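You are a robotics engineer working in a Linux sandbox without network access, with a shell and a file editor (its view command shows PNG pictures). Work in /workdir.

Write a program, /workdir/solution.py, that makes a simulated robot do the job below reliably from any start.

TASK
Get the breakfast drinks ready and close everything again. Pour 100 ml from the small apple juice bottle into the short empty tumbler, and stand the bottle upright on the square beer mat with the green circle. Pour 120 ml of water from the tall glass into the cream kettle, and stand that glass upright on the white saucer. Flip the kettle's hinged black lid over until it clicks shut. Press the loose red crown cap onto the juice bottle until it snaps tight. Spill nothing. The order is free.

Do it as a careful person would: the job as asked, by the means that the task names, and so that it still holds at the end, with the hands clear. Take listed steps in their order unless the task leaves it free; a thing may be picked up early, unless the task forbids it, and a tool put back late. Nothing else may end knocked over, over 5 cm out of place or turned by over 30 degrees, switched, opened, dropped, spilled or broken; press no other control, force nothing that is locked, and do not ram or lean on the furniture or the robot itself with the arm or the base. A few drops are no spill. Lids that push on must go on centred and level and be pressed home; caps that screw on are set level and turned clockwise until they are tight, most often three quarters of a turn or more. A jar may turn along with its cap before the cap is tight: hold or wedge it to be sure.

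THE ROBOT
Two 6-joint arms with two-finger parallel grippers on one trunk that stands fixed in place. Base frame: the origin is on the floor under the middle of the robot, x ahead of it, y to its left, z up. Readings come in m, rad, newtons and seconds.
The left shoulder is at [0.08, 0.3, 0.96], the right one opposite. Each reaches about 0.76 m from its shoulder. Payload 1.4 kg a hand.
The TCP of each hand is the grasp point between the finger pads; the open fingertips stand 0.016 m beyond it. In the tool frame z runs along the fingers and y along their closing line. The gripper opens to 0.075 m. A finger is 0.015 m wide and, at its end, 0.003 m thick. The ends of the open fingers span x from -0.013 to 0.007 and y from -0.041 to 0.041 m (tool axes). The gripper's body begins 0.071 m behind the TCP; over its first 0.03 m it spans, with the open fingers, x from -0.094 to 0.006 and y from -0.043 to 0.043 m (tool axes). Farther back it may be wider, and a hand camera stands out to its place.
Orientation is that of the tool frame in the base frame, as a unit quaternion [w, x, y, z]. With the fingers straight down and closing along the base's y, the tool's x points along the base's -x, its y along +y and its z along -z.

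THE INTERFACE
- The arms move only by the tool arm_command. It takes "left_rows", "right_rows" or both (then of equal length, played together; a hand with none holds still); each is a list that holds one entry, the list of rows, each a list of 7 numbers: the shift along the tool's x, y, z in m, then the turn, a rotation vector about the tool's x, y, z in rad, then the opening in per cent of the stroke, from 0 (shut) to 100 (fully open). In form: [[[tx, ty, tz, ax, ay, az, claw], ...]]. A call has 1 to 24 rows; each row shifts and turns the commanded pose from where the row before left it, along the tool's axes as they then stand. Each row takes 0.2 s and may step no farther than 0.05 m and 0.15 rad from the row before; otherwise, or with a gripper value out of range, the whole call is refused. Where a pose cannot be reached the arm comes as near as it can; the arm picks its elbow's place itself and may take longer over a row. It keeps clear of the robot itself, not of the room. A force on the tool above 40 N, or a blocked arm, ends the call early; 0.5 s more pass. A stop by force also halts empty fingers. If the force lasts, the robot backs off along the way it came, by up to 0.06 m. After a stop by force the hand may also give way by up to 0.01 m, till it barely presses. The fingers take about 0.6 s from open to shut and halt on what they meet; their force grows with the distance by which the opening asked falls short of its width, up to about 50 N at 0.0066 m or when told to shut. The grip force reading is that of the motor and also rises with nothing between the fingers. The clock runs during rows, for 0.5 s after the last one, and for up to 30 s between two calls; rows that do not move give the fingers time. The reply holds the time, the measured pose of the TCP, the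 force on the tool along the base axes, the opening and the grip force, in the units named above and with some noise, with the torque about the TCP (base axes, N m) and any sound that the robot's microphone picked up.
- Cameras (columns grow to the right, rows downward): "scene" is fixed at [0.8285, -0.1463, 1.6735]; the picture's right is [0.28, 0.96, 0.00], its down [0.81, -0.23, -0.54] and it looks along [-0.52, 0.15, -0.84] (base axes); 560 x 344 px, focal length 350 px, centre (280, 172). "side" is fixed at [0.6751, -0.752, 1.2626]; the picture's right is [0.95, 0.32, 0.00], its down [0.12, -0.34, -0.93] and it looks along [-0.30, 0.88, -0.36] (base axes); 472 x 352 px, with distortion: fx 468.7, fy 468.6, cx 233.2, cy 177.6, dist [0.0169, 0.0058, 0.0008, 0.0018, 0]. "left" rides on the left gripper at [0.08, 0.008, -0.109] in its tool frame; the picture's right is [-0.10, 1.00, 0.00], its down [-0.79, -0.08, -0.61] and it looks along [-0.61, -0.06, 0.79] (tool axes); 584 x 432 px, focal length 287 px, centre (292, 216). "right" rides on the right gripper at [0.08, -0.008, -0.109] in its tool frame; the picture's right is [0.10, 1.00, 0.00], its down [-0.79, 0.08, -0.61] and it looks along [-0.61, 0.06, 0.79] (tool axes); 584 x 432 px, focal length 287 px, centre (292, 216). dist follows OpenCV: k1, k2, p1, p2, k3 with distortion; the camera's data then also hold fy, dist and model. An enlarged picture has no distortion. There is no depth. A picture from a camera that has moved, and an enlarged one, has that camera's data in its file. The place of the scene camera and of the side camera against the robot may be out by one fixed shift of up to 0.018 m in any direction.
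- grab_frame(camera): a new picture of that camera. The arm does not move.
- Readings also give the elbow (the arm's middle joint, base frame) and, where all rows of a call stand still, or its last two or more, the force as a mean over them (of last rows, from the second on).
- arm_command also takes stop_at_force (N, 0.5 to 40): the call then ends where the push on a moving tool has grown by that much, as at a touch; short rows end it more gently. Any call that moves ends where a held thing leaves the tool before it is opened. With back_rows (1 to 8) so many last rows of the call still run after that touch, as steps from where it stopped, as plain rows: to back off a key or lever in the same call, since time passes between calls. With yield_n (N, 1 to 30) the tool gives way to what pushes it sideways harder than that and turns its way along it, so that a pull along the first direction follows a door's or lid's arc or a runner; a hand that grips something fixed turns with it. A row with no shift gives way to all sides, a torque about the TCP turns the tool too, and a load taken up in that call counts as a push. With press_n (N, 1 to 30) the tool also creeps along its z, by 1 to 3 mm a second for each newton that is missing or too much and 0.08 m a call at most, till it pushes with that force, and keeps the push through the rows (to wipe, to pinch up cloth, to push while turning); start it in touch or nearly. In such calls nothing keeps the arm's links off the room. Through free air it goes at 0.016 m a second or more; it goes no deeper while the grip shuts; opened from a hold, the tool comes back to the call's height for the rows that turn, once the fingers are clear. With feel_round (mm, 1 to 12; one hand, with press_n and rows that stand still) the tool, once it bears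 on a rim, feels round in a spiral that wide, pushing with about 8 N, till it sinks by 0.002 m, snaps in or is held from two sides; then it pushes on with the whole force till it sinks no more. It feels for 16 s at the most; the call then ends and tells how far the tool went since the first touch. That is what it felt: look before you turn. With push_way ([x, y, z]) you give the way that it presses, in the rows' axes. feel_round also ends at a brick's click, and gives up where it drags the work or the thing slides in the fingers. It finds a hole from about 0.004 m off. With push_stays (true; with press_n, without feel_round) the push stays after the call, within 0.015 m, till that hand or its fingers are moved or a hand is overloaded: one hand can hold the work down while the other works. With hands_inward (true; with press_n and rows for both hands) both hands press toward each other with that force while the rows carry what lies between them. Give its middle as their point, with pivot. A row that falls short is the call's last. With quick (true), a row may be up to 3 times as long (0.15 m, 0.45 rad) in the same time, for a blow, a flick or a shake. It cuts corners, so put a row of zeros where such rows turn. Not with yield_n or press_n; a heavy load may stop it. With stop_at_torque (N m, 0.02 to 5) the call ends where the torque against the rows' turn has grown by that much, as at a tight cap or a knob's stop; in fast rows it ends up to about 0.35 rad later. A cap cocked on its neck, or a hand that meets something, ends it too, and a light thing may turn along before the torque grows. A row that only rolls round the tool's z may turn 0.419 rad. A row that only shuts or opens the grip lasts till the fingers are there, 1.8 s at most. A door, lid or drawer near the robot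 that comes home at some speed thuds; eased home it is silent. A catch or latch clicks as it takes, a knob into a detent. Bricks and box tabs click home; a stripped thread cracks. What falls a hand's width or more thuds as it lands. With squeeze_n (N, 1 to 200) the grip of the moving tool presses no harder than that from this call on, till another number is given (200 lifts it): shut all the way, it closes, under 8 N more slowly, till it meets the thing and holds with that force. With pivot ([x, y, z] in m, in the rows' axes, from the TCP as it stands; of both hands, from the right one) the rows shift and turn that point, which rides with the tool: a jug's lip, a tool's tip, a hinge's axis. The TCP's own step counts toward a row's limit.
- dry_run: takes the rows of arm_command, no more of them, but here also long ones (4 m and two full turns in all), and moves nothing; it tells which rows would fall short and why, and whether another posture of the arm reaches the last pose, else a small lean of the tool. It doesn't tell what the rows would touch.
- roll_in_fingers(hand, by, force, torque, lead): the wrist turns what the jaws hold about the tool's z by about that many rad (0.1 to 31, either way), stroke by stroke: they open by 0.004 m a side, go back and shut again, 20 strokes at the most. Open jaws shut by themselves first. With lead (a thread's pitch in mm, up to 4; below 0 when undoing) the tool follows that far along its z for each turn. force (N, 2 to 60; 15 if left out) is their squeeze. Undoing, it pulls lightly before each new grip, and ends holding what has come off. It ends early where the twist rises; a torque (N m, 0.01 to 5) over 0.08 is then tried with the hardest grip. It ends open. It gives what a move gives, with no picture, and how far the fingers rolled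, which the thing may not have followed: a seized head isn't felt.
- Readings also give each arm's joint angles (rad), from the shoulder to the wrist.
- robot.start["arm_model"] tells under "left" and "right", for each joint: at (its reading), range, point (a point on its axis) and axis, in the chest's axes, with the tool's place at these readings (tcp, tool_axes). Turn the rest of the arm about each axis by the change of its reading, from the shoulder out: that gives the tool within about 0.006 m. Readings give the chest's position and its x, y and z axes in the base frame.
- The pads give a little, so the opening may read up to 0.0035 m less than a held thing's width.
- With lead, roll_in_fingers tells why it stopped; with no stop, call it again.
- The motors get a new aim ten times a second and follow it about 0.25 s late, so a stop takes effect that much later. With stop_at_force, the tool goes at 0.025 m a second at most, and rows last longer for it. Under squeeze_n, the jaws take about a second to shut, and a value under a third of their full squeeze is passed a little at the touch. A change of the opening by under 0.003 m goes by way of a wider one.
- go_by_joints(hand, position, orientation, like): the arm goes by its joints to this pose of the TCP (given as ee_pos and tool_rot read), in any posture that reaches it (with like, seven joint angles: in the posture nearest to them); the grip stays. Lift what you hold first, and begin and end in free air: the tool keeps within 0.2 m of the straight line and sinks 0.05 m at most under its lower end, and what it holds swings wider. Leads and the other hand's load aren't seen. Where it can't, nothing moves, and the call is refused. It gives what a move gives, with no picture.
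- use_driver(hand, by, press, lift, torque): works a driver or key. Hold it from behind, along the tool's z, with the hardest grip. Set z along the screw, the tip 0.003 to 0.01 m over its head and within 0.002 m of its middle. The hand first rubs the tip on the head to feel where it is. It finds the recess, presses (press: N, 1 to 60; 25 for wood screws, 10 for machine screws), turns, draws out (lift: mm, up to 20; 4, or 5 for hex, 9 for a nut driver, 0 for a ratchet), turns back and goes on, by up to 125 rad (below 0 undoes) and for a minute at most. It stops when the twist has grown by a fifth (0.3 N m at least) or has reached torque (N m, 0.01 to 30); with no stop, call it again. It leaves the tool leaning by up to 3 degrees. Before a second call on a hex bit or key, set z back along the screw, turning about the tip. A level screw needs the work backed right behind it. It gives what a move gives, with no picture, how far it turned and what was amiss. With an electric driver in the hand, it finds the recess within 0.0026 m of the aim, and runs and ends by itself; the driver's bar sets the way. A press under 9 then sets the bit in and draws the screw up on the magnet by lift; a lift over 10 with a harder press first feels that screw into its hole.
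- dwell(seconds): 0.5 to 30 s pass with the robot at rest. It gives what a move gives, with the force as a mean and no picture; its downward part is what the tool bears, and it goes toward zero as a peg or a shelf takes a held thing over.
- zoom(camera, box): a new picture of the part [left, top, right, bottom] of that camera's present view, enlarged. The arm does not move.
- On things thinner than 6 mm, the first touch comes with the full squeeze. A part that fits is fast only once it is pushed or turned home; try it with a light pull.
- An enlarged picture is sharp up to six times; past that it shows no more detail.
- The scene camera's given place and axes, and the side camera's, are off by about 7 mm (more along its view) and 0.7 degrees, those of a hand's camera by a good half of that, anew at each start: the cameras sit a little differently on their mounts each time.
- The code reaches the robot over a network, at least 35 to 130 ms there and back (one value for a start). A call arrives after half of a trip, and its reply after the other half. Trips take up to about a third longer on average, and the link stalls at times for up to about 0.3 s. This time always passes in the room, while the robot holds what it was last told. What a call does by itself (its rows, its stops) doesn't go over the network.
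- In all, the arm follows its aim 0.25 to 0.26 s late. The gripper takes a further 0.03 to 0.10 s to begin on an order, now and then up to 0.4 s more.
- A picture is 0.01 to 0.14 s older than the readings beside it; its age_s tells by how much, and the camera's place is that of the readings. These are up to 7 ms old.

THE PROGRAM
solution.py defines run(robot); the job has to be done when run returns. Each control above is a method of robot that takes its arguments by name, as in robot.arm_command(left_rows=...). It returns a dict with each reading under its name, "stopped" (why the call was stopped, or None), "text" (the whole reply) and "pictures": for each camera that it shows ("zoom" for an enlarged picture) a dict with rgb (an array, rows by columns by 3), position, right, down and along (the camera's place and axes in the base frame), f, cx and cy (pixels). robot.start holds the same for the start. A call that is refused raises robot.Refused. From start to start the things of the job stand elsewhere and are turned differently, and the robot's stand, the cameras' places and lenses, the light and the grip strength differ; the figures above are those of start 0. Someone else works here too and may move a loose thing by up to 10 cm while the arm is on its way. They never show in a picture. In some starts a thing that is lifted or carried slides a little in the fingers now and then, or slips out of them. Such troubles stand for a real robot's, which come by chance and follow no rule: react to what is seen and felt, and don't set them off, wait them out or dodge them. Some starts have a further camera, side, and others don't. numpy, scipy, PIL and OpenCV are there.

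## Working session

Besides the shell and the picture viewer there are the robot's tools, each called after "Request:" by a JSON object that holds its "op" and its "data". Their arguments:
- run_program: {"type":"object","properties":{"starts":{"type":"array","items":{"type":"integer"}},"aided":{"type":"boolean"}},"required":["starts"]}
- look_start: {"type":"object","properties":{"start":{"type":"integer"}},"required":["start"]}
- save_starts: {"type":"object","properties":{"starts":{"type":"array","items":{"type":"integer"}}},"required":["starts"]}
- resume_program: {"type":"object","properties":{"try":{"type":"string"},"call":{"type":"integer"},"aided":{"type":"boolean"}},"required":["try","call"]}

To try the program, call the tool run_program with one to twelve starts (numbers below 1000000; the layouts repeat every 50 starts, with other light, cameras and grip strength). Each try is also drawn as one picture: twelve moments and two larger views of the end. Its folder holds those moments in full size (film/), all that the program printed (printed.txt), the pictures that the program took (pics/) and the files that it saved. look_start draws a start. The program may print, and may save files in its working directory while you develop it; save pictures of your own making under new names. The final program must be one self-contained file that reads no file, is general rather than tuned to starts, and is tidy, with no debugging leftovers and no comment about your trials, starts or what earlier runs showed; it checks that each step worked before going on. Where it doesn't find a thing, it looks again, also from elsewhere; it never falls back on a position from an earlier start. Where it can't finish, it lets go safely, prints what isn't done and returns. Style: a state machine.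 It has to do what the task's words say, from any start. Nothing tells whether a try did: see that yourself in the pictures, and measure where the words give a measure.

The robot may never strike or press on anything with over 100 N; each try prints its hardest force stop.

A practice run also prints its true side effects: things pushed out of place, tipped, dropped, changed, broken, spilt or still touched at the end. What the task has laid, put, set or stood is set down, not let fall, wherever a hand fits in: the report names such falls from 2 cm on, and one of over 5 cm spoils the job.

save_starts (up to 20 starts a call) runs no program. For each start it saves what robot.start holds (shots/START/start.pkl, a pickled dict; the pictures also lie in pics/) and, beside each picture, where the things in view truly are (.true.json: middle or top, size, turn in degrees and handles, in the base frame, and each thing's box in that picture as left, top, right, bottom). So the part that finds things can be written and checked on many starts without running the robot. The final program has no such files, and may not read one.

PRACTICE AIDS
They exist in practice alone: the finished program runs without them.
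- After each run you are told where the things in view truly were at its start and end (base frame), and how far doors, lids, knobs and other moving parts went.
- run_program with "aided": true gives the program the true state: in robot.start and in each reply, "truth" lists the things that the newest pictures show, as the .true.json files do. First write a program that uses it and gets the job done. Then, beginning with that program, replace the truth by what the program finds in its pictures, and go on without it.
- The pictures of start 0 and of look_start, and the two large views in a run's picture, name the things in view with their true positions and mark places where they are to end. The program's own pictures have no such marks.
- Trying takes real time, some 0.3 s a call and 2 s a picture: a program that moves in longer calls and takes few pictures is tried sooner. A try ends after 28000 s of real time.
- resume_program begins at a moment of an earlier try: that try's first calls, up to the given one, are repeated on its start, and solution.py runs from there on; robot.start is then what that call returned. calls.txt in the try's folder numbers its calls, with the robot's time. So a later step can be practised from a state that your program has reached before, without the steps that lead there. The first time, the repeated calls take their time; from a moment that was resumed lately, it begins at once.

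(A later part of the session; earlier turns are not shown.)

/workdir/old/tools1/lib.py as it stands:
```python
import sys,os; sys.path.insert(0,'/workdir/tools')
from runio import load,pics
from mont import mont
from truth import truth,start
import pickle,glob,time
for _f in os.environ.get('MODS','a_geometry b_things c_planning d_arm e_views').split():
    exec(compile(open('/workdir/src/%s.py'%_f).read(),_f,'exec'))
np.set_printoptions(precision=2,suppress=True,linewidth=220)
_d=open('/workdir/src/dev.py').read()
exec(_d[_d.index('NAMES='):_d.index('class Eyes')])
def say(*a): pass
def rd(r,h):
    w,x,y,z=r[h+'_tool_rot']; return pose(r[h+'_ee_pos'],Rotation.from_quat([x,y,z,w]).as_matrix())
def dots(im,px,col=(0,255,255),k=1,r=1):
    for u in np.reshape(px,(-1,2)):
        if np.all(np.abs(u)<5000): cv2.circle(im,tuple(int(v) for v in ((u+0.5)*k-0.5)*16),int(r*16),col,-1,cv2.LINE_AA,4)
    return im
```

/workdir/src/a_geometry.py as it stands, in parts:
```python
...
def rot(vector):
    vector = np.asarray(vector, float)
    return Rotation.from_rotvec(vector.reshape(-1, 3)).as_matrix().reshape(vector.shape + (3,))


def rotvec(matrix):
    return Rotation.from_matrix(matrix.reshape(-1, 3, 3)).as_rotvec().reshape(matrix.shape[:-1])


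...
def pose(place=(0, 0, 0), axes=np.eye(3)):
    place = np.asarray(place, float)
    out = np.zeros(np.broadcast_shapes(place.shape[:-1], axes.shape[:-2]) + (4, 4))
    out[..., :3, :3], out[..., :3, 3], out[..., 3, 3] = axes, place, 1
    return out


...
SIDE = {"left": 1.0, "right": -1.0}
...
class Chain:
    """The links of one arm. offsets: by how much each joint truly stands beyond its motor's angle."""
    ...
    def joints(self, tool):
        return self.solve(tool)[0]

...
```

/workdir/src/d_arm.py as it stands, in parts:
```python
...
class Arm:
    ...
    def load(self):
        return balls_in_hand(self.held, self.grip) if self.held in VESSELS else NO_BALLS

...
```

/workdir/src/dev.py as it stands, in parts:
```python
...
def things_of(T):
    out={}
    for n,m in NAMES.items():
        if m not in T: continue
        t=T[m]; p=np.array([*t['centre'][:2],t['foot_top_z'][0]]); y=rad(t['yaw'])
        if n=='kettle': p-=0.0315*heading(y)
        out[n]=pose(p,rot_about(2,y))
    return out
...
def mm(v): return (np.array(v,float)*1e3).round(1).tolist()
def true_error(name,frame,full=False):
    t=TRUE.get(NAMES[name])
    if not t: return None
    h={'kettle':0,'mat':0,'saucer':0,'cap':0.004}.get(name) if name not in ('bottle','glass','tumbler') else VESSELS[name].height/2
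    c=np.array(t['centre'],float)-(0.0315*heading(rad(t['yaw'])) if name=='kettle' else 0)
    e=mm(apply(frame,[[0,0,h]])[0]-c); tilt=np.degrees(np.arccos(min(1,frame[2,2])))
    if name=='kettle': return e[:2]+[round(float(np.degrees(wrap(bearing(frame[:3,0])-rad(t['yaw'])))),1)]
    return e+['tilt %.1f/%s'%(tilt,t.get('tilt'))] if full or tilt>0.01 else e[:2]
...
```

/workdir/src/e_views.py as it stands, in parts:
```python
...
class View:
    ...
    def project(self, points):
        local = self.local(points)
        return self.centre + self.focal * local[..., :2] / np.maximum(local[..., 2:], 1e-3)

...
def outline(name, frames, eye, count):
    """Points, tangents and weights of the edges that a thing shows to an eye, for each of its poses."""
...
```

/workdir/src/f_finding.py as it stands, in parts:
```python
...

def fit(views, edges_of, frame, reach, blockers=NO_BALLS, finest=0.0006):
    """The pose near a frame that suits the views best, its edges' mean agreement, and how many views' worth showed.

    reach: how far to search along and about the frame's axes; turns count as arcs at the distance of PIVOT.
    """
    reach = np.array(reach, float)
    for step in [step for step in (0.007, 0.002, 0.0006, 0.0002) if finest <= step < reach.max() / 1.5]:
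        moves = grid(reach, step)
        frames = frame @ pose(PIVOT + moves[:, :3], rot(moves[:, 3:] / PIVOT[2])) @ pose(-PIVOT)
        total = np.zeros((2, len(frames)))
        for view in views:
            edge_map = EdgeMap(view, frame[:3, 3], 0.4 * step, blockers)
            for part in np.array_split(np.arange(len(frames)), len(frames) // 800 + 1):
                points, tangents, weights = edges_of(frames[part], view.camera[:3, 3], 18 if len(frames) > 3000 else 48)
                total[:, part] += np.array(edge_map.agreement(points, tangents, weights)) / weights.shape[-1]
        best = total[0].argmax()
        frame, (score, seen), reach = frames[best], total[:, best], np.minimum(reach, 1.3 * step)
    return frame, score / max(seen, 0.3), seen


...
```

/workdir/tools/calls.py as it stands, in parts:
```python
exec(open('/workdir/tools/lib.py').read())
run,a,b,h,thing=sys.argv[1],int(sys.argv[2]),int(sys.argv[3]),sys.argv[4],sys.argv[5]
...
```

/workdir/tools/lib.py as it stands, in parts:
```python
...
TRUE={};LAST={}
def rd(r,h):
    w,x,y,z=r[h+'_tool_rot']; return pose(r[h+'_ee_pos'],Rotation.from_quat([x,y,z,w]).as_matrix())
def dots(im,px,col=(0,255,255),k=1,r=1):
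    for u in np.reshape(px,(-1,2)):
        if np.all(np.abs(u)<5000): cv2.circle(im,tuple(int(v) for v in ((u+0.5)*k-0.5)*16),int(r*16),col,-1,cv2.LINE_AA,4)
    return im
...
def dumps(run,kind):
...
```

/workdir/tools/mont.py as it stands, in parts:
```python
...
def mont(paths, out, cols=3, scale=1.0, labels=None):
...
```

```bash
cd /workdir; cat > /tmp/a.py <<'E'
exec(open('/workdir/tools/lib.py').read())
for run in sys.argv[1:]:
  for e in dumps(run,'grip'):
    n,held=e['name'],e['held']; line='%s %3d %s model %s'%(run[4:],e['call'],n[0],true_error(n,held,True))
    for views,reach in ((e['views'][:1],[0.006,0.006,0.014,0,0.02,0]),(e['views'][1:],[0.006,0.003,0.014,0,0.02,0])):
        t0=time.time(); f,q,seen=fit(views,partial(outline,n),held,reach,e['blockers'])
        d=np.linalg.inv(held)@f
        line+=' | %s q%.2f s%.2f th%5.1f %s'%(views[0].name[0],q,seen,np.degrees(rotvec(d[:3,:3])[1]),true_error(n,f,True))
    print(line.replace("'",''),'%.1fs'%(time.time()-t0),flush=True)
E
export OMP_NUM_THREADS=1; python3 /tmp/a.py 016_start10 > /tmp/o1 & python3 /tmp/a.py 016_start8 016_start1; wait; cat /tmp/o1
```

```text
start8  63 b model [-1.5, -1.2, 0.5, tilt 1.9/2] | s q0.65 s0.95 th  0.0 [1.3, -8.8, 6.1, tilt 1.9/2] | l q0.50 s0.48 th -1.3 [11.6, -0.0, -7.6, tilt 0.6/2] 0.2s
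start8  69 b model [-0.2, 0.8, 0.5, tilt 0.2/0] | s q0.52 s0.95 th -0.0 [0.4, -6.6, -0.6, tilt 0.2/0] | l q0.62 s0.31 th-15.6 [0.0, 5.4, -8.4, tilt 15.3/0] 0.2s
start8  81 b model [1.4, 2.3, 3.6, tilt 0.4/0] | s q0.40 s0.95 th -4.1 [-2.1, -5.4, 17.0, tilt 4.0/0] | l q0.35 s0.81 th 17.2 [18.1, -14.0, -3.8, tilt 17.3/0] 0.2s
start8  96 b model [-2.0, -2.3, 0.9, tilt 0.2/0] | s q0.53 s0.93 th  0.0 [0.9, -6.1, 6.7, tilt 0.2/0] | l q0.31 s0.81 th 17.2 [19.2, 8.2, -5.2, tilt 17.0/0] 0.2s
start8 185 g model [-2.6, -3.0, -0.6, tilt 0.1/1] | s q0.76 s0.74 th  1.0 [3.0, -8.6, 10.8, tilt 1.0/1] | r q0.47 s0.60 th-23.4 [-0.9, 1.7, 24.6, tilt 23.4/1] 0.2s
start8 191 g model [-6.7, -1.4, -1.5, tilt 0.8/1] | s q0.75 s0.93 th -0.5 [2.3, -5.5, 7.2, tilt 1.2/1] | r q0.53 s0.60 th-18.3 [-5.6, 0.0, 21.4, tilt 19.0/1] 0.2s
start8 194 g model [0.4, -0.1, 2.6, tilt 0.8/1] | s q0.77 s0.93 th -0.5 [3.8, -7.0, 9.3, tilt 1.2/1] | r q0.59 s0.55 th-15.6 [7.9, 5.9, -3.4, tilt 16.2/1] 0.2s
start8 200 g model [0.6, 0.1, 4.6, tilt 0.6/0] | s q0.61 s0.93 th  0.0 [1.8, 0.3, 4.0, tilt 0.6/0] | r q0.45 s0.60 th-19.5 [1.0, 1.1, -1.1, tilt 18.9/0] 0.2s
start8 215 g model [1.0, 2.9, 2.1, tilt 0.5/1] | s q0.80 s0.98 th  0.0 [5.1, -8.8, 15.5, tilt 0.5/1] | r q0.55 s0.60 th  8.3 [4.4, 3.1, 8.9, tilt 8.6/1] 0.2s
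start1  59 g model [-0.9, 0.5, -0.8, tilt 0.4/0] | s q0.73 s0.88 th  0.5 [1.9, 4.5, -7.8, tilt 0.9/0] | l q0.54 s0.64 th  5.1 [9.5, -4.9, 14.7, tilt 5.5/0] 0.2s
start1  65 g model [0.9, 1.6, 1.6, tilt 0.9/1] | s q0.63 s0.93 th -0.5 [3.0, -0.1, -2.5, tilt 1.4/1] | l q0.54 s0.64 th-25.2 [10.2, -3.1, 4.5, tilt 26.0/1] 0.2s
start1  77 g model [-0.1, 2.1, 2.2, tilt 0.5/0] | s q0.78 s0.90 th  0.5 [2.4, 1.0, -0.0, tilt 0.4/0] | l q0.49 s0.64 th-22.8 [7.4, 0.2, 7.9, tilt 23.1/0] 0.2s
start1  92 g model [1.4, 2.6, 1.5, tilt 0.2/0] | s q0.81 s0.93 th  1.3 [1.4, -5.0, 7.7, tilt 1.1/0] | l q0.46 s0.64 th  4.4 [3.1, -3.8, 12.6, tilt 4.3/0] 0.2s
start1  99 g model [1.2, -3.7, 7.7, tilt 0.2/1] | s q0.80 s0.95 th -0.3 [0.9, -8.6, 14.9, tilt 0.5/1] | l q0.43 s0.67 th  8.0 [3.0, -4.9, 27.2, tilt 7.9/1] 0.2s
start10  58 g model [-0.3, 3.9, 1.1, tilt 0.3/2] | s q0.72 s0.64 th -2.5 [1.0, 1.7, 0.7, tilt 2.5/2] | r q0.41 s0.64 th  2.3 [2.6, 9.2, 11.8, tilt 2.3/2] 0.6s
start10  64 g model [0.7, 3.2, 1.3, tilt 0.7/2] | s q0.71 s0.95 th -1.8 [4.5, -2.2, 6.5, tilt 2.4/2] | r q0.44 s0.64 th 27.3 [5.1, 6.0, 13.9, tilt 26.7/2] 0.3s
start10  75 g model [0.7, 2.8, 2.4, tilt 0.1/2] | s q0.72 s0.95 th -1.6 [4.5, -2.4, 6.2, tilt 1.7/2] | r q0.45 s0.62 th 19.2 [11.3, 7.2, 13.2, tilt 19.1/2] 0.2s
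start10 125 g model [-0.1, -0.7, 0.0, tilt 0.4/0] | s q0.75 s0.69 th  1.0 [-0.9, 3.9, -0.6, tilt 1.4/0] | r q0.47 s0.62 th  1.1 [2.9, 10.1, 11.5, tilt 1.6/0] 0.2s
start10 131 g model [-2.8, 0.7, 0.7, tilt 0.7/1] | s q0.67 s0.93 th -0.5 [-0.7, 2.6, -1.7, tilt 1.1/1] | r q0.46 s0.60 th 12.9 [4.2, 2.2, 12.2, tilt 12.4/1] 0.2s
start10 146 g model [-0.5, -2.4, -0.9, tilt 0.2/0] | s q0.74 s0.93 th  0.0 [4.1, 0.7, 6.6, tilt 0.2/0] | r q0.50 s0.57 th  3.3 [5.5, 9.1, 8.0, tilt 3.1/0] 0.2s
start10 186 b model [-0.6, -1.4, 0.7, tilt 0.7/1] | s q0.74 s0.88 th -0.5 [-2.7, 2.9, -0.3, tilt 0.2/1] | r q0.64 s0.36 th-18.5 [-2.5, -2.2, -6.5, tilt 17.8/1] 0.2s
start10 192 b model [-0.9, 0.6, 4.7, tilt 0.7/3] | s q0.65 s0.86 th -2.8 [-3.1, 2.5, -0.4, tilt 3.5/3] | r q0.71 s0.31 th -6.7 [2.1, 1.5, -4.6, tilt 7.4/3] 0.2s
start10 204 b model [-1.0, 2.2, 6.6, tilt 0.4/6] | s q0.54 s0.83 th -6.7 [-2.4, 2.7, -0.6, tilt 6.6/6] | r q0.57 s0.40 th-10.6 [-0.3, 1.7, 9.1, tilt 10.6/6] 0.2s
start10 216 b model [-1.1, 2.1, 7.6, tilt 0.5/6] | s q0.55 s0.83 th -5.2 [6.0, -8.3, 8.6, tilt 5.2/6] | r q0.36 s0.76 th 18.2 [14.9, 17.0, -17.6, tilt 18.3/6] 0.2s
start10 231 b model [1.5, 1.8, 6.8, tilt 1.0/5] | s q0.63 s0.81 th -5.2 [2.4, -2.3, 3.7, tilt 4.2/5] | r q0.31 s0.76 th 18.5 [6.4, 22.5, -18.1, tilt 19.5/5] 0.2s
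start10 238 b model [-0.1, -0.9, 2.7, tilt 0.9/1] | s q0.60 s0.81 th  0.5 [-2.8, 4.4, -1.3, tilt 0.4/1] | r q0.35 s0.69 th 15.1 [9.4, 19.7, -4.8, tilt 14.1/1] 0.2s
```

```bash
cd /workdir; grep "locate" runs/016_start8/out.txt | cut -c1-200 | awk '{print}' | grep -e "^\[38\]" -e "^\[97\]" -e "^\[11[3-9]\]" -e "^\[16[0-9]\]" -e "^\[23[01]\]"; cat > /tmp/a.py <<'E'
exec(open('/workdir/tools/lib.py').read())
ims=[];lab=[]
for e in dumps('016_start8','locate'):
    if e['call'] in (38,97,113,118,163,164,165,169) and e['name'] in('mat','bottle'):
        T=things_of(TRUE)
        for v in e['views'][:2]:
            im=v.rgb.copy(); p,_,w=outline(e['name'],T[e['name']],v.camera[:3,3],48); dots(im,v.project(p[w>0]),(255,0,255),1,1)
            ims.append(im); lab.append('%d %s %s'%(e['call'],e['name'],v.name))
mont(ims,'/workdir/view/m.png',3,1.0,lab)
E
python3 /tmp/a.py
```

```text
[38]       locate mat ['scene'] reach 0.035 moved [-19.0, 4.2, 0.0] q 0.50 seen 0.52 err [-21.6, 4.9]
[97]       locate mat ['scene'] reach 0.035 moved [-20.8, 4.4, 0.0] q 0.49 seen 0.52 err [-22.8, 3.7]
[113]       locate bottle ['scene', 'left'] reach 0.035 moved [-0.8, 1.4, 0.0] q 0.41 seen 1.59 err [-3.0, 0.1]
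[115]       locate cap ['scene'] reach 0.035 moved [0.0, 0.0, 0.0] q 0.93 seen 1.00 err [-3.3, 0.3]
[116]       locate kettle ['scene'] reach 0.035 moved [0.6, 2.8, 0.0] q 0.75 seen 1.00 err [-1.8, 1.2, 3.3]
[117]       locate glass ['scene'] reach 0.035 moved [-1.2, 1.2, 0.0] q 0.74 seen 1.00 err [-5.3, 1.0]
[118]       locate tumbler ['scene'] reach 0.035 moved [0.6, -1.4, 0.0] q 0.68 seen 1.00 err [-0.1, -2.0]
[119]       locate bottle ['scene'] reach 0.035 moved [-2.0, 4.0, 0.0] q 0.63 seen 0.82 err [-4.2, 2.7]
[160]       locate saucer ['scene'] reach 0.035 moved [0.0, 0.0, 0.0] q 0.92 seen 1.00 err [-4.0, -0.6]
[161]       locate kettle ['scene'] reach 0.035 moved [0.6, 2.8, 0.0] q 0.75 seen 1.00 err [-1.8, 1.2, 2.3]
[162]       locate glass ['scene'] reach 0.035 moved [-0.6, 1.8, 0.0] q 0.75 seen 1.00 err [-4.7, 1.6]
[163]       locate tumbler ['scene'] reach 0.035 moved [0.4, -1.4, 0.0] q 0.68 seen 1.00 err [-0.3, -2.0]
[164]       locate bottle ['scene'] reach 0.035 moved [-6.4, 5.6, 0.0] q 0.59 seen 0.82 err [-5.6, 6.7]
[167]       locate bottle ['scene', 'left'] reach 0.13 moved [-4.4, 5.0, 0.0] q 0.48 seen 1.82 err [-3.6, 6.1]
[169]       locate bottle ['scene', 'left', 'scene', 'left'] reach 0.008 moved [-1.8, 1.2, 0.0] q 0.44 seen 3.64 err [-5.4, 7.3]
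[230]       locate bottle ['scene'] reach 0.035 moved [0.0, -0.8, 0.0] q 0.59 seen 0.82 err [-5.4, 6.5]
[231]       locate glass ['scene'] reach 0.035 moved [-5.0, -2.6, 0.0] q 0.70 seen 1.00 err [-4.2, 0.7]
```

View /workdir/view/m.png

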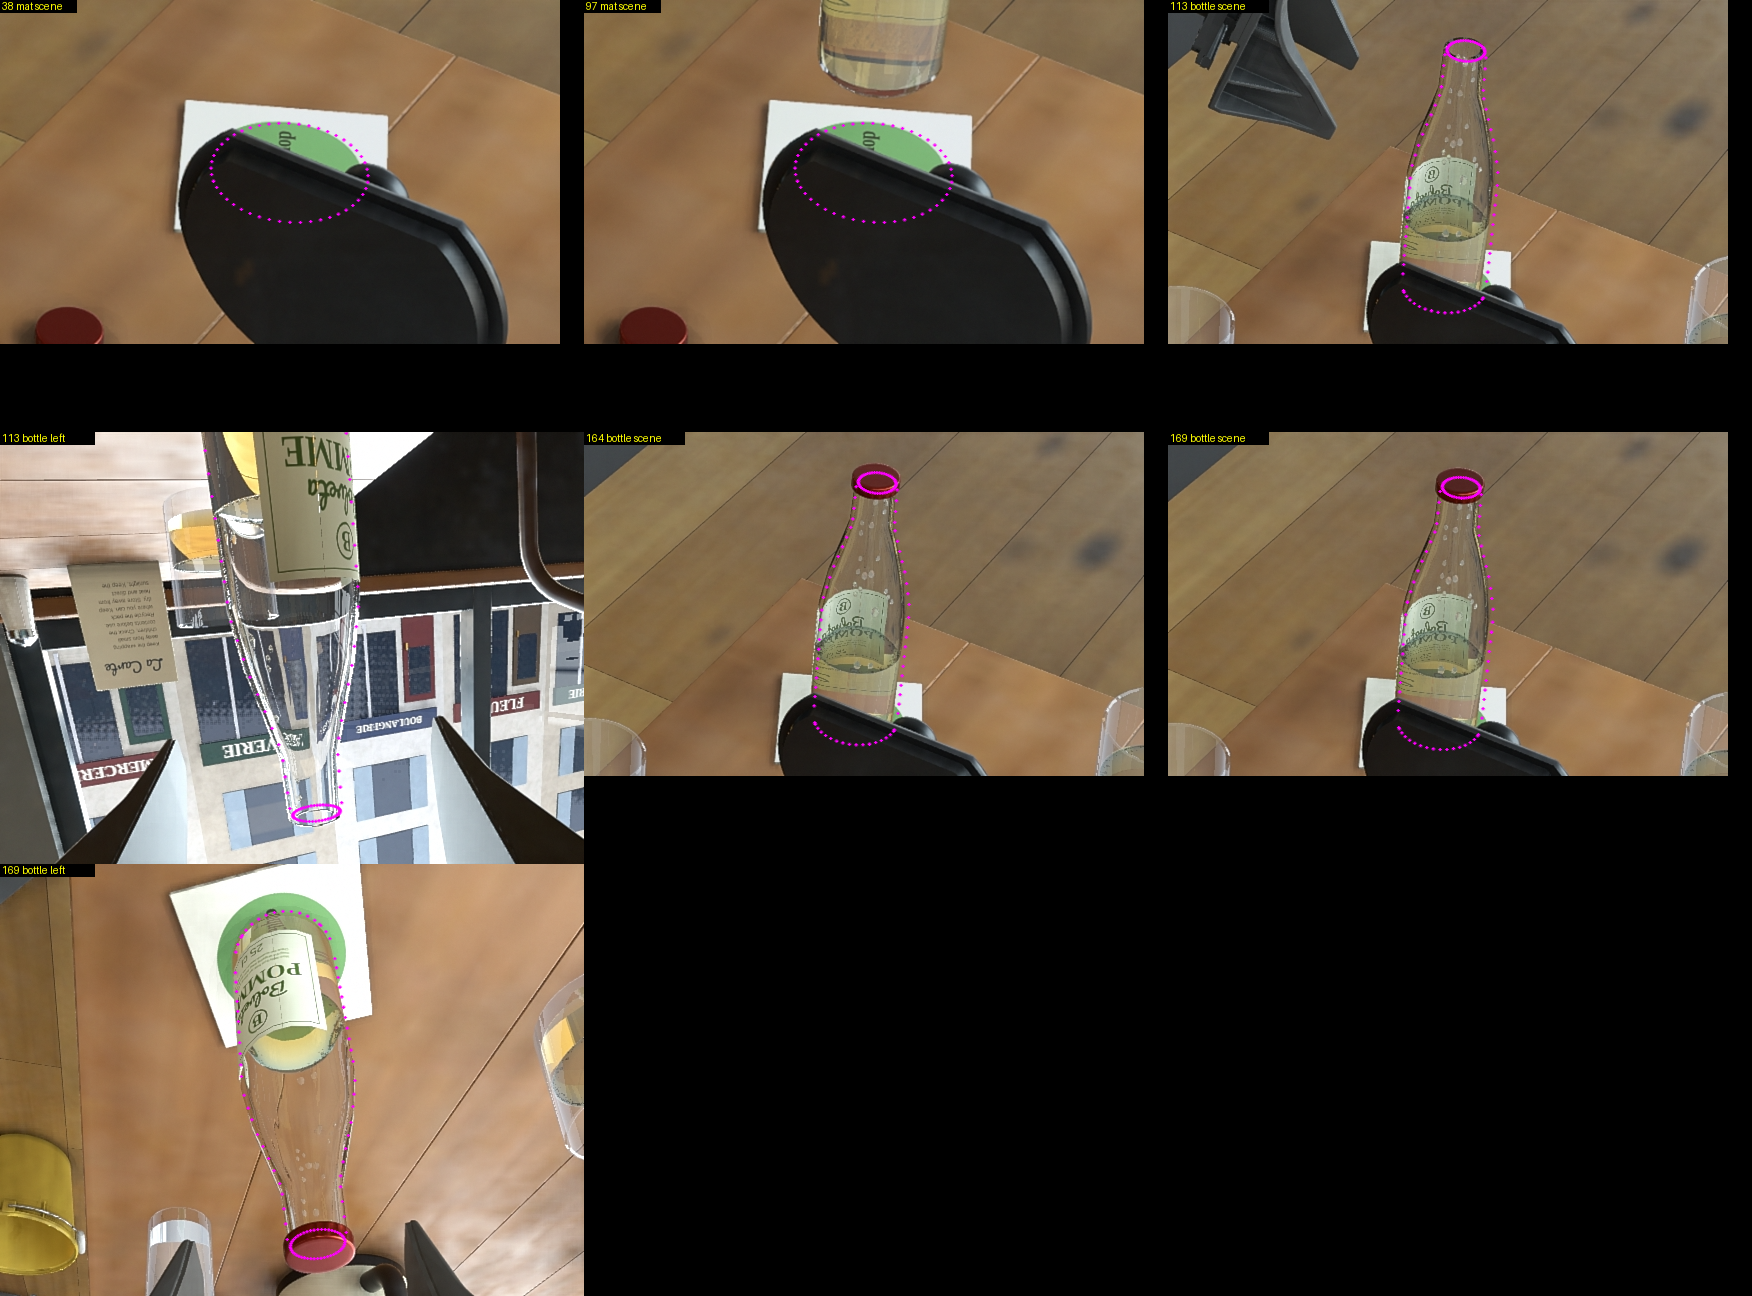

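```bash
cd /workdir; cat > tools/blocked.py <<'E'
exec(open('/workdir/tools/lib.py').read())
R=[]
for run in sorted(sum([glob.glob('runs/%s*'%p) for p in sys.argv[1:]],[])):
    try: L=load(run)
    except Exception: continue
    aim={h:rd(L[0][2],h) for h in SIDE}; last=dict(aim)
    for i,(n,kw,r) in enumerate(L):
        if n=='go_by_joints':
            w,x,y,z=kw['orientation']; aim[kw['hand']]=pose(kw['position'],Rotation.from_quat([x,y,z,w]).as_matrix())
        if n=='arm_command':
          for h in SIDE:
            if h+'_rows' not in kw: continue
            a0=aim[h]; steps=[]
            for row in kw[h+'_rows'][0]:
                prev=aim[h]; aim[h]=aim[h]@pose(row[:3],rot(row[3:6]))
                steps.append(aim[h][:3,3]-prev[:3,3])
            b='blocked' in (r.get('stopped') or '')
            e=aim[h][:3,3]-rd(r,h)[:3,3]; lead0=a0[:3,3]-last[h][:3,3]
            C=Chain(h); je=np.degrees(C.joints(aim[h])-C.joints(rd(r,h)))
            if np.linalg.norm(e)>0.045 or b: R.append((b,run[5:],i,len(steps),mm(lead0),mm(e),mm(aim[h][:3,3]-a0[:3,3]),mm(steps[-1]),je.round(1).tolist(),(r.get('stopped') or '')[11:17]))
            if r.get('stopped'): aim[h]=rd(r,h)
        for h in SIDE:
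            if h+'_ee_pos' in r: last[h]=rd(r,h)
for r in R:
    if r[0] or np.linalg.norm(r[5])>55: print(*r)
print(len(R))
E
python3 tools/blocked.py 007 008 010 016 | cut -c1-200
```

```text
False 007_start10 20 1 [17.3, 11.5, 50.5] [18.9, 13.6, 59.0] [7.4, 5.7, 22.5] [7.4, 5.7, 22.5] [-0.2, -2.6, -1.8, -5.2, -0.1, -0.2] 
False 007_start10 21 1 [18.9, 13.6, 59.0] [18.4, 13.4, 61.8] [2.7, 2.8, 11.3] [2.7, 2.8, 11.3] [-0.2, -2.7, -1.9, -5.5, 0.1, 0.1] 
False 007_start10 22 1 [18.4, 13.4, 61.8] [16.9, 12.6, 60.5] [0.2, 0.4, 4.6] [0.2, 0.4, 4.6] [-0.2, -2.6, -1.6, -5.6, 0.1, 0.2] 
False 007_start10 25 1 [3.7, 8.7, 47.2] [3.7, 12.0, 75.2] [-11.8, -3.7, -10.8] [-11.8, -3.7, -10.8] [0.1, -3.2, -2.1, -5.2, 0.2, 0.1] 
True 007_start10 26 1 [3.7, 12.0, 75.2] [7.5, 20.2, 106.5] [-2.3, 1.9, 20.2] [-2.3, 1.9, 20.2] [0.2, -4.0, -3.2, -8.9, -0.0, 0.2] row 1 
True 007_start10 27 6 [0.0, 0.0, 0.0] [4.5, 12.0, 85.0] [10.1, 27.2, 135.7] [0.8, 2.3, 11.3] [0.1, -0.7, -7.5, -3.5, 0.2, 0.2] row 6 
False 007_start10 106 1 [0.7, -6.2, 48.5] [-1.1, -1.7, 65.9] [-9.4, 3.2, 14.1] [-9.4, 3.2, 14.1] [-0.4, -3.2, -0.9, -5.9, 1.0, 0.2] 
False 007_start10 107 1 [-1.1, -1.7, 65.9] [-3.6, 0.4, 71.8] [-3.3, 4.3, 16.8] [-3.3, 4.3, 16.8] [-0.4, -4.0, -0.4, -6.2, 0.8, 0.5] 
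False 007_start10 108 1 [-3.6, 0.4, 71.8] [-4.5, -0.4, 67.2] [-2.6, 2.5, 8.1] [-2.6, 2.5, 8.1] [-0.5, -3.7, -0.3, -6.2, 0.5, 0.4] 
False 007_start10 109 1 [-4.5, -0.4, 67.2] [-3.6, -1.4, 65.6] [-1.3, -0.2, -2.0] [-1.3, -0.2, -2.0] [-0.4, -3.3, -0.7, -6.0, 0.3, 0.5] 
False 007_start10 111 1 [1.5, -5.2, 45.1] [4.5, -7.5, 54.4] [4.5, -3.9, -18.1] [4.5, -3.9, -18.1] [0.0, -1.3, -2.4, -5.1, -1.0, -0.7] 
False 007_start7 20 1 [21.9, -1.6, 50.4] [23.5, -0.9, 53.8] [7.9, -1.0, 18.9] [7.9, -1.0, 18.9] [0.3, -1.7, -2.3, -6.0, -0.1, 0.1] 
False 007_start7 21 1 [23.5, -0.9, 53.8] [21.1, -1.2, 51.1] [2.9, 0.3, 6.5] [2.9, 0.3, 6.5] [0.2, -1.5, -2.1, -5.9, -0.1, 0.2] 
False 007_start7 25 1 [8.6, 3.5, 52.1] [7.9, 4.0, 74.6] [-10.3, 3.8, 0.6] [-10.3, 3.8, 0.6] [0.3, -3.7, -0.9, -5.7, -0.0, 0.2] 
False 007_start7 26 1 [7.9, 4.0, 74.6] [6.2, 4.8, 67.9] [-2.6, 1.1, 18.1] [-2.6, 1.1, 18.1] [0.3, -3.0, -1.2, -5.3, 0.1, 0.3] 
False 007_start7 27 1 [6.2, 4.8, 67.9] [7.8, 5.4, 72.0] [-1.9, 0.9, -1.7] [-1.9, 0.9, -1.7] [0.4, -2.9, -2.0, -5.1, -0.1, 0.5] 
False 007_start7 28 1 [7.8, 5.4, 72.0] [8.5, 4.4, 73.1] [0.9, 0.6, 2.9] [0.9, 0.6, 2.9] [0.3, -2.7, -2.3, -5.3, -0.0, 0.3] 
False 007_start7 65 15 [7.0, 3.1, 54.0] [7.5, 2.9, 60.5] [-4.4, 56.6, 42.5] [-0.1, 1.6, 0.5] [0.3, -2.7, -1.2, -4.4, -0.6, -0.4] 
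False 007_start7 101 1 [8.8, 4.2, 34.1] [14.1, 9.1, 57.7] [6.1, 4.4, 29.5] [6.1, 4.4, 29.5] [-0.2, -2.8, -1.2, -5.2, -0.1, -0.4] 
False 007_start7 102 1 [14.1, 9.1, 57.7] [15.6, 12.0, 70.0] [5.5, 4.9, 24.7] [5.5, 4.9, 24.7] [-0.1, -2.9, -2.2, -6.1, 0.2, -0.2] 
False 007_start7 103 1 [15.6, 12.0, 70.0] [14.3, 9.3, 71.2] [2.3, 3.3, 14.8] [2.3, 3.3, 14.8] [-0.3, -3.0, -2.0, -6.3, 0.3, -0.0] 
False 007_start7 104 1 [14.3, 9.3, 71.2] [12.0, 8.4, 68.7] [-0.6, -1.5, 3.9] [-0.6, -1.5, 3.9] [-0.3, -3.0, -1.5, -6.6, 0.4, 0.1] 
False 007_start7 106 14 [12.0, 8.4, 68.7] [2.6, -2.9, 55.4] [105.5, -143.7, 217.8] [2.9, -4.0, 6.1] [-0.3, -1.5, -2.5, -4.5, -0.1, 0.4] 
False 007_start7 108 1 [-3.9, -15.9, 49.7] [-7.1, -15.6, 65.7] [-14.7, -20.4, -16.5] [-14.7, -20.4, -16.5] [-2.3, 1.3, -10.2, -0.7, 3.3, -0.4] 
False 007_start7 109 1 [-7.1, -15.6, 65.7] [-7.5, -17.4, 62.2] [-5.5, -3.9, 9.5] [-5.5, -3.9, 9.5] [-2.5, 1.7, -10.7, -0.1, 3.3, -0.5] 
False 007_start7 110 1 [-7.5, -17.4, 62.2] [-8.3, -17.2, 62.4] [-1.4, -2.2, -0.9] [-1.4, -2.2, -0.9] [-2.4, 1.3, -10.0, -0.2, 3.0, -0.5] 
False 007_start7 111 19 [-8.3, -17.2, 62.4] [6.7, -17.6, 63.5] [-22.2, 85.8, -96.5] [-0.3, 1.2, -4.9] [-2.2, -2.9, -1.6, -5.4, 1.8, -2.9] 
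False 007_start7 112 1 [6.7, -17.6, 63.5] [12.9, -16.2, 54.5] [11.0, -0.6, 0.9] [11.0, -0.6, 0.9] [-2.2, -0.9, -2.9, -5.4, 1.7, -2.3] 
False 007_start7 113 1 [12.9, -16.2, 54.5] [12.5, -17.5, 60.5] [7.2, 0.9, -7.0] [7.2, 0.9, -7.0] [-2.3, -1.3, -3.1, -5.2, 1.8, -2.3] 
False 007_start7 114 1 [12.5, -17.5, 60.5] [11.7, -18.7, 58.0] [1.1, -0.8, 3.3] [1.1, -0.8, 3.3] [-2.5, -1.2, -3.3, -4.6, 2.2, -2.2] 
False 007_start7 115 1 [11.7, -18.7, 58.0] [10.8, -18.8, 55.1] [-0.4, -1.1, -1.3] [-0.4, -1.1, -1.3] [-2.5, -1.3, -2.7, -4.8, 2.3, -2.3] 
False 007_start7 117 8 [10.8, -18.8, 55.1] [9.7, -16.8, 53.0] [-0.0, 0.0, 0.4] [-0.0, 0.0, 0.0] [-2.1, -1.4, -2.4, -4.6, 1.7, -3.0] 
False 007_start7 120 8 [9.7, -17.0, 53.3] [8.7, -17.3, 52.5] [-0.1, 0.2, 0.6] [-0.0, 0.0, 0.0] [-2.1, -1.6, -2.0, -4.7, 1.4, -3.0] 
False 007_start7 123 8 [8.7, -17.5, 52.9] [8.4, -16.9, 51.8] [-0.1, 0.4, 0.7] [-0.0, 0.0, 0.0] [-2.1, -1.7, -1.7, -4.9, 1.5, -2.9] 
False 007_start7 126 8 [8.5, -17.1, 52.0] [7.6, -17.5, 52.9] [-0.1, 0.6, 0.8] [-0.0, 0.0, 0.0] [-2.0, -1.8, -1.6, -5.0, 1.0, -3.1] 
False 007_start8 20 1 [17.4, -0.9, 51.3] [22.8, -1.8, 63.1] [7.8, -1.9, 25.2] [7.8, -1.9, 25.2] [0.3, -2.9, -2.0, -4.5, 0.3, 0.1] 
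True 007_start8 21 1 [22.8, -1.8, 63.1] [35.6, -5.0, 93.3] [5.9, -1.0, 14.5] [5.9, -1.0, 14.5] [0.3, -3.9, -2.5, -8.9, 0.6, 0.1] row 1 
True 007_start8 22 6 [0.0, 0.0, 0.0] [22.3, -1.9, 74.6] [47.1, -7.8, 120.3] [3.9, -0.7, 10.0] [0.2, -2.8, -2.6, -6.0, 0.4, 0.2] row 6 
True 007_start8 31 1 [1.9, 5.3, 23.2] [3.6, 5.1, 36.4] [-0.6, 2.2, 9.1] [-0.6, 2.2, 9.1] [0.2, -3.1, 0.2, -0.7, 0.7, 3.3] row 1 
True 007_start8 33 1 [8.5, 5.6, 44.4] [14.4, 4.7, 58.7] [4.2, 0.4, 8.9] [4.2, 0.4, 8.9] [0.2, -2.5, -1.2, -5.9, 0.5, 0.5] row 1 
True 007_start8 35 18 [0.0, 0.0, 0.0] [15.4, 3.6, 60.2] [14.7, 5.8, 61.9] [0.3, 0.1, 1.3] [0.0, -2.2, -1.4, -6.5, 0.6, 1.4] row 18
True 007_start8 39 19 [0.0, 0.0, -0.1] [15.4, 2.9, 59.9] [15.6, 4.5, 63.5] [0.3, 0.1, 1.2] [-0.1, -2.0, -1.7, -6.5, 1.0, 1.2] row 19
True 007_start8 43 19 [0.0, 0.0, 0.0] [15.6, 1.9, 59.5] [15.6, 3.6, 63.2] [0.3, 0.1, 1.2] [-0.2, -1.8, -2.0, -6.2, 0.8, 1.0] row 19
True 007_start8 47 19 [0.0, 0.0, -0.1] [14.7, 3.4, 59.5] [15.8, 2.4, 63.0] [0.3, 0.0, 1.2] [0.1, -1.8, -2.0, -6.3, 0.5, 1.3] row 19
True 007_start8 55 6 [8.7, 2.0, 36.0] [13.0, 1.1, 57.7] [0.0, 0.1, 3.5] [0.0, 0.0, 0.3] [-0.1, -1.6, -2.0, -6.6, 0.5, 0.9] row 6 
False 007_start8 99 1 [12.1, 11.5, 47.2] [12.6, 10.9, 52.6] [2.7, 3.6, 12.1] [2.7, 3.6, 12.1] [0.1, -2.7, -1.4, -6.0, 0.6, -0.6] 
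False 007_start8 100 1 [12.6, 10.9, 52.6] [11.4, 10.1, 53.7] [0.9, 0.3, 6.7] [0.9, 0.3, 6.7] [0.0, -3.0, -1.3, -5.8, 0.8, -0.7] 
False 007_start8 101 1 [11.4, 10.1, 53.7] [11.2, 8.8, 54.4] [-0.8, -0.6, 2.3] [-0.8, -0.6, 2.3] [-0.0, -3.3, -1.2, -5.6, 0.7, -0.9] 
False 007_start8 104 1 [-0.7, -0.4, 54.9] [-6.2, 0.1, 65.6] [-9.8, -8.5, 1.4] [-9.8, -8.5, 1.4] [-0.2, -4.1, -0.4, -5.3, 0.7, -0.3] 
False 007_start8 105 1 [-6.2, 0.1, 65.6] [-6.4, -0.9, 65.4] [-6.3, -1.3, 8.9] [-6.3, -1.3, 8.9] [-0.2, -4.0, -0.7, -4.9, 0.4, -0.2] 
False 007_start8 106 1 [-6.4, -0.9, 65.4] [-7.0, -0.1, 66.6] [-1.4, -1.0, 1.6] [-1.4, -1.0, 1.6] [-0.1, -4.2, -0.6, -4.9, 0.2, -0.5] 
False 007_start8 107 19 [-7.0, -0.1, 66.6] [6.4, 3.4, 54.7] [-39.9, 79.6, -95.7] [-0.6, 1.1, -4.9] [0.4, -2.0, -0.9, -6.6, -0.5, -2.6] 
False 007_start8 108 1 [6.4, 3.4, 54.7] [10.5, 4.7, 66.5] [9.9, 3.2, -8.2] [9.9, 3.2, -8.2] [0.5, -2.1, -2.1, -6.5, -0.5, -2.4] 
False 007_start8 109 1 [10.5, 4.7, 66.5] [9.6, 4.5, 64.7] [5.3, 1.6, 7.8] [5.3, 1.6, 7.8] [0.5, -1.9, -2.1, -6.7, -0.6, -2.2] 
False 007_start8 111 8 [9.6, 4.5, 64.7] [8.0, 3.9, 63.2] [-0.0, 0.1, 0.4] [-0.0, 0.0, 0.0] [0.5, -1.9, -1.5, -7.1, -0.7, -3.0] 
False 007_start8 114 8 [7.9, 3.8, 63.0] [4.8, 2.8, 59.4] [-0.1, 0.2, 0.6] [-0.0, 0.0, 0.0] [0.5, -2.2, -1.0, -6.5, -1.0, -3.0] 
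False 007_start8 117 8 [4.9, 2.6, 59.6] [4.3, 2.9, 57.7] [-0.2, 0.4, 0.7] [-0.0, 0.0, 0.0] [0.5, -2.1, -0.9, -6.7, -0.8, -3.2] 
False 007_start8 120 8 [4.4, 2.8, 58.0] [2.6, 3.5, 55.2] [-0.3, 0.6, 0.8] [-0.0, 0.0, 0.0] [0.6, -2.0, -0.6, -6.7, -0.9, -2.9] 
False 007_start8 133 14 [0.2, 2.8, 45.1] [0.5, -1.2, 60.7] [11.0, -21.8, 42.1] [0.7, -1.4, 2.3] [-0.1, -2.9, -1.9, -3.5, 0.1, -1.0] 
False 008_start0 11 8 [12.6, 5.6, 47.4] [12.5, 7.7, 57.8] [-1.6, -1.1, 66.9] [-0.1, -0.1, 3.7] [0.1, -2.7, -1.9, -4.8, -0.6, -0.5] 
False 008_start0 13 15 [8.9, 5.5, 42.7] [13.5, 8.5, 57.0] [-0.0, 0.0, 0.0] [0.0, 0.0, 0.0] [0.1, -2.1, -1.8, -6.2, -0.4, -0.2] 
False 008_start0 15 15 [7.8, 5.0, 41.3] [13.5, 8.2, 59.5] [-0.0, 0.0, 0.0] [0.0, 0.0, 0.0] [0.1, -2.4, -1.7, -6.3, -0.4, -0.3] 
False 008_start0 17 15 [7.6, 5.2, 38.0] [12.8, 8.9, 59.1] [-0.0, 0.0, 0.0] [0.0, 0.0, 0.0] [0.2, -2.4, -1.7, -6.2, -0.4, -0.2] 
False 008_start0 19 14 [-2.5, 1.7, 35.1] [1.7, -0.6, 57.1] [-17.9, 79.3, -79.6] [-0.2, 1.5, -6.2] [0.3, -2.7, -0.6, -6.9, -0.8, -2.2] 
False 008_start0 55 1 [-2.7, -1.6, -48.9] [-2.6, -1.6, -58.1] [0.0, 0.0, -10.0] [0.0, 0.0, -10.0] [-0.0, 6.6, 0.2, -6.6, 0.7, -0.4] 
False 008_start0 56 1 [-2.6, -1.6, -58.1] [-2.6, -1.7, -62.8] [0.0, 0.0, -5.0] [0.0, 0.0, -5.0] [0.0, 7.2, 0.2, -7.3, 0.6, -0.4] 
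False 008_start0 57 1 [-2.6, -1.7, -62.8] [-3.0, -1.7, -67.6] [0.0, 0.0, -5.0] [0.0, 0.0, -5.0] [0.0, 7.7, 0.5, -8.2, 0.6, -0.2] 
False 008_start0 58 1 [-3.0, -1.7, -67.6] [-2.7, -2.0, -72.3] [0.0, 0.0, -5.0] [0.0, 0.0, -5.0] [-0.0, 7.8, 1.6, -9.9, 0.7, -0.2] 
False 008_start0 59 1 [-2.7, -2.0, -72.3] [-3.2, -2.1, -76.8] [-0.0, -0.0, -5.0] [-0.0, -0.0, -5.0] [-0.0, 8.2, 1.9, -10.8, 0.8, -0.2] 
False 008_start0 60 1 [-3.2, -2.1, -76.8] [-3.7, -1.8, -81.4] [-0.0, 0.0, -5.0] [-0.0, 0.0, -5.0] [0.0, 8.9, 1.6, -11.3, 0.9, -0.3] 
False 008_start0 61 1 [-3.7, -1.8, -81.4] [0.1, 2.4, -91.7] [0.0, 0.0, -5.0] [0.0, 0.0, -5.0] [-0.2, 9.9, 2.7, -15.3, 1.2, -0.4] row 1 
False 008_start1 12 8 [11.2, -5.3, 44.6] [12.3, -6.2, 54.3] [-1.7, 1.1, 66.7] [-0.1, 0.1, 3.7] [-0.0, -2.6, -1.9, -4.4, 0.7, -0.3] 
False 008_start1 18 15 [8.1, -3.3, 39.3] [13.4, -7.1, 53.8] [0.0, -0.0, 0.0] [0.0, -0.0, 0.0] [0.0, -2.1, -1.8, -5.7, 0.5, -0.0] 
False 008_start1 20 16 [-2.5, -2.3, 51.8] [3.3, -3.6, 56.5] [60.3, 63.0, -94.8] [1.3, 0.8, -6.1] [0.2, -2.2, -0.5, -6.3, -0.5, -1.9] 
True 008_start1 21 2 [3.3, -3.6, 56.5] [11.6, -9.2, 87.6] [0.3, 2.1, -6.2] [0.0, -0.0, 0.0] [0.5, -2.9, -1.7, -9.8, -0.4, -3.1] row 2 
False 008_start10 21 19 [5.5, -4.4, 44.8] [1.4, -5.4, 56.7] [-1.6, -0.7, 1.2] [-0.6, -1.7, 11.3] [-0.2, -2.6, -1.9, -3.0, -0.2, -1.0] 
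False 008_start2 13 8 [11.6, 7.8, 47.7] [11.7, 8.8, 53.9] [-1.4, -0.9, 67.1] [-0.1, -0.1, 3.7] [0.0, -2.4, -1.7, -5.2, 0.2, 0.1] 
False 008_start2 15 15 [8.1, 5.5, 39.4] [13.0, 8.9, 57.4] [-0.0, 0.0, 0.0] [-0.0, 0.0, 0.0] [-0.0, -2.4, -1.5, -6.4, 0.1, 0.0] 
False 008_start2 17 15 [7.1, 5.1, 37.2] [13.0, 8.7, 56.7] [-0.0, 0.0, 0.0] [-0.0, 0.0, 0.0] [0.0, -2.3, -1.5, -6.4, 0.0, -0.0] 
False 008_start2 19 15 [7.6, 5.0, 37.0] [13.2, 8.8, 55.8] [-0.0, 0.0, 0.0] [-0.0, 0.0, 0.0] [-0.1, -2.1, -1.6, -6.5, 0.2, 0.1] 
False 008_start2 24 22 [7.5, 1.5, 47.7] [7.8, -1.4, 63.6] [-0.2, -2.1, 0.7] [1.4, -2.1, 12.0] [-0.2, -2.6, -2.1, -4.1, -0.2, -1.4] 
False 008_start2 45 1 [-7.1, -12.9, -52.8] [-10.9, -17.9, -62.7] [0.0, 0.0, -10.0] [0.0, 0.0, -10.0] [-0.3, 5.2, 1.8, -2.3, 0.2, 0.1] 
False 008_start2 46 1 [-10.9, -17.9, -62.7] [-12.4, -20.3, -67.3] [0.0, 0.0, -5.0] [0.0, 0.0, -5.0] [-0.3, 5.5, 1.7, -1.8, 0.1, 0.1] 
False 008_start2 47 1 [-12.4, -20.3, -67.3] [-14.7, -22.9, -71.9] [-0.0, 0.0, -5.0] [-0.0, 0.0, -5.0] [-0.2, 5.8, 1.8, -1.4, -0.1, 0.1] 
False 008_start2 48 1 [-14.7, -22.9, -71.9] [-15.9, -24.7, -76.8] [0.0, 0.0, -5.0] [0.0, 0.0, -5.0] [-0.2, 6.3, 1.6, -1.2, -0.1, 0.1] 
False 008_start2 49 1 [-15.9, -24.7, -76.8] [-19.7, -27.3, -85.6] [0.0, 0.0, -5.0] [0.0, 0.0, -5.0] [-0.2, 7.1, 1.2, -0.3, 0.2, 0.1] row 1 
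False 008_start7 10 7 [2.0, -1.6, -1.5] [11.6, 7.3, 53.6] [10.1, 9.3, 57.8] [0.6, 0.5, 3.8] [-0.1, -2.6, -1.0, -4.9, -0.2, -0.4] 
False 008_start7 11 8 [11.6, 7.3, 53.6] [11.8, 7.6, 65.7] [-1.9, -1.6, 66.5] [-0.1, -0.1, 3.7] [-0.1, -3.1, -1.7, -5.2, -0.2, -0.4] 
False 008_start7 13 15 [8.0, 4.5, 45.3] [12.4, 9.2, 62.7] [-0.0, 0.0, 0.0] [0.0, 0.0, 0.0] [-0.1, -2.2, -1.6, -6.8, -0.0, -0.0] 
False 008_start7 15 15 [8.2, 4.9, 43.5] [12.8, 10.1, 64.9] [-0.0, 0.0, 0.0] [0.0, 0.0, 0.0] [-0.1, -2.4, -1.9, -6.4, -0.0, -0.1] 
False 008_start7 17 15 [8.2, 6.3, 45.0] [11.8, 9.4, 60.8] [-0.0, 0.0, 0.0] [0.0, 0.0, 0.0] [-0.0, -2.2, -1.9, -5.8, -0.0, -0.1] 
False 008_start7 43 1 [-2.6, -6.4, -48.5] [-3.0, -7.5, -57.6] [-0.0, -0.0, -10.0] [-0.0, -0.0, -10.0] [-0.3, 6.0, 0.5, -5.1, 0.2, 0.2] 
False 008_start7 44 1 [-3.0, -7.5, -57.6] [-4.0, -8.7, -62.2] [0.0, 0.0, -5.0] [0.0, 0.0, -5.0] [-0.3, 6.3, 1.0, -5.6, 0.2, 0.1] 
False 008_start7 45 1 [-4.0, -8.7, -62.2] [-5.0, -10.4, -67.0] [0.0, 0.0, -5.0] [0.0, 0.0, -5.0] [-0.3, 6.8, 0.8, -5.5, 0.1, 0.2] 
False 008_start7 46 1 [-5.0, -10.4, -67.0] [-6.5, -12.1, -71.8] [-0.0, 0.0, -5.0] [-0.0, 0.0, -5.0] [-0.3, 6.9, 1.6, -6.3, 0.2, 0.2] 
False 008_start7 47 1 [-6.5, -12.1, -71.8] [-6.5, -12.1, -81.1] [0.0, 0.0, -5.0] [0.0, 0.0, -5.0] [-0.3, 8.1, 1.3, -7.2, 0.4, 0.1] row 1 
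False 008_start8 22 14 [8.2, 1.8, 48.7] [8.1, -0.8, 57.1] [-0.5, -1.8, 1.0] [1.2, -1.1, 10.1] [-0.1, -2.5, -2.0, -3.8, -0.3, -0.8] 
False 008_start8 55 1 [-4.5, -9.6, -47.1] [-6.0, -12.4, -60.0] [-0.0, -0.0, -10.0] [-0.0, -0.0, -10.0] [-0.3, 5.5, 1.6, -4.4, 0.2, -0.3] row 1 
False 010_start1 56 2 [-14.0, -0.7, 54.1] [-14.0, -0.5, 53.7] [0.0, -0.0, 0.0] [0.0, -0.0, 0.0] [-0.1, -1.0, -2.2, -6.6, 0.4, 0.5] 
False 010_start10 96 2 [-1.2, -6.6, 61.4] [-1.4, -6.3, 61.3] [0.0, 0.0, 0.0] [0.0, 0.0, 0.0] [-0.4, -3.0, -0.8, -6.3, -0.2, -1.6] 
False 010_start10 97 2 [-1.4, -6.3, 61.3] [-1.4, -6.2, 61.3] [0.0, -0.0, 0.0] [0.0, -0.0, -1.0] [-0.4, -3.0, -0.8, -6.3, -0.2, -1.6] 
True 010_start8 30 2 [-7.5, 2.1, 42.2] [-7.3, 2.0, 77.0] [-0.0, -0.0, 0.0] [-0.0, -0.0, 0.0] [-0.1, -2.2, -2.1, -10.9, -0.1, 0.4] row 2 
True 010_start8 71 2 [16.0, 9.9, 54.1] [4.1, -4.9, 90.6] [-0.0, -0.0, 0.0] [-0.0, -0.0, 0.0] [-0.2, -3.1, -1.4, -11.0, 0.7, 2.1] row 2 
False 016_start1 57 7 [8.4, -7.6, 49.7] [9.7, -7.4, 56.5] [-0.5, 0.4, 60.1] [-0.2, 0.1, 3.8] [-0.1, -2.5, -1.8, -5.2, 0.3, 0.0] 
False 016_start1 67 12 [-1.6, -0.1, 47.7] [0.4, 0.4, 71.6] [51.8, 51.8, -36.8] [1.4, 1.4, -2.5] [0.3, -3.1, -1.0, -6.7, -0.5, -2.1] 
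False 016_start1 72 21 [2.2, -5.8, 50.4] [-1.9, -0.3, 60.4] [-12.5, -8.6, 40.4] [-7.0, -6.3, 25.6] [-0.1, -2.9, -1.4, -3.8, 0.0, -0.8] 
False 016_start1 83 21 [3.2, -4.1, 35.2] [-2.5, -2.6, 59.7] [-13.4, -10.0, 54.9] [-6.9, -6.2, 25.1] [-0.4, -2.6, -1.6, -4.1, 0.4, -0.8] 
True 016_start1 150 7 [-1.5, 2.4, -4.1] [8.9, 16.3, 65.2] [10.3, 13.7, 70.2] [0.5, 0.7, 4.0] [0.1, -3.1, -1.6, -5.1, 0.4, -0.2] row 7 
False 016_start1 161 19 [0.9, -2.1, 7.8] [60.7, 212.7, -75.4] [60.5, 215.7, -82.3] [-1.2, 5.1, -1.5] [57.2, -4.7, 20.8, -10.9, 20.8, -69.8] row 2 
False 016_start10 183 7 [1.5, -0.5, -5.2] [14.2, 12.7, 55.0] [14.1, 12.9, 65.4] [0.8, 0.7, 3.8] [0.0, -2.7, -1.3, -4.8, -0.0, -0.2] 
False 016_start10 184 7 [14.2, 12.7, 55.0] [14.1, 11.9, 58.9] [-1.9, -1.7, 56.5] [-0.1, -0.1, 3.8] [-0.1, -2.6, -1.8, -5.0, 0.1, -0.1] 
False 016_start8 59 7 [0.6, -1.6, 2.4] [14.6, -6.1, 56.9] [14.0, -4.1, 58.7] [0.9, -0.2, 4.0] [-0.1, -2.8, -1.1, -4.8, -0.3, -0.0] 
True 016_start8 60 7 [14.6, -6.1, 56.9] [27.9, -9.2, 97.2] [-1.3, 0.4, 60.5] [-0.2, 0.1, 3.8] [-0.0, -3.9, -3.0, -8.7, -0.4, 0.0] row 7 
False 016_start8 198 2 [4.6, 1.5, 45.6] [-0.4, 1.1, 63.5] [-24.3, -9.8, 4.9] [-10.4, -5.0, -1.4] [0.0, -2.8, -1.5, -6.0, 0.2, 0.2] 
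234
```

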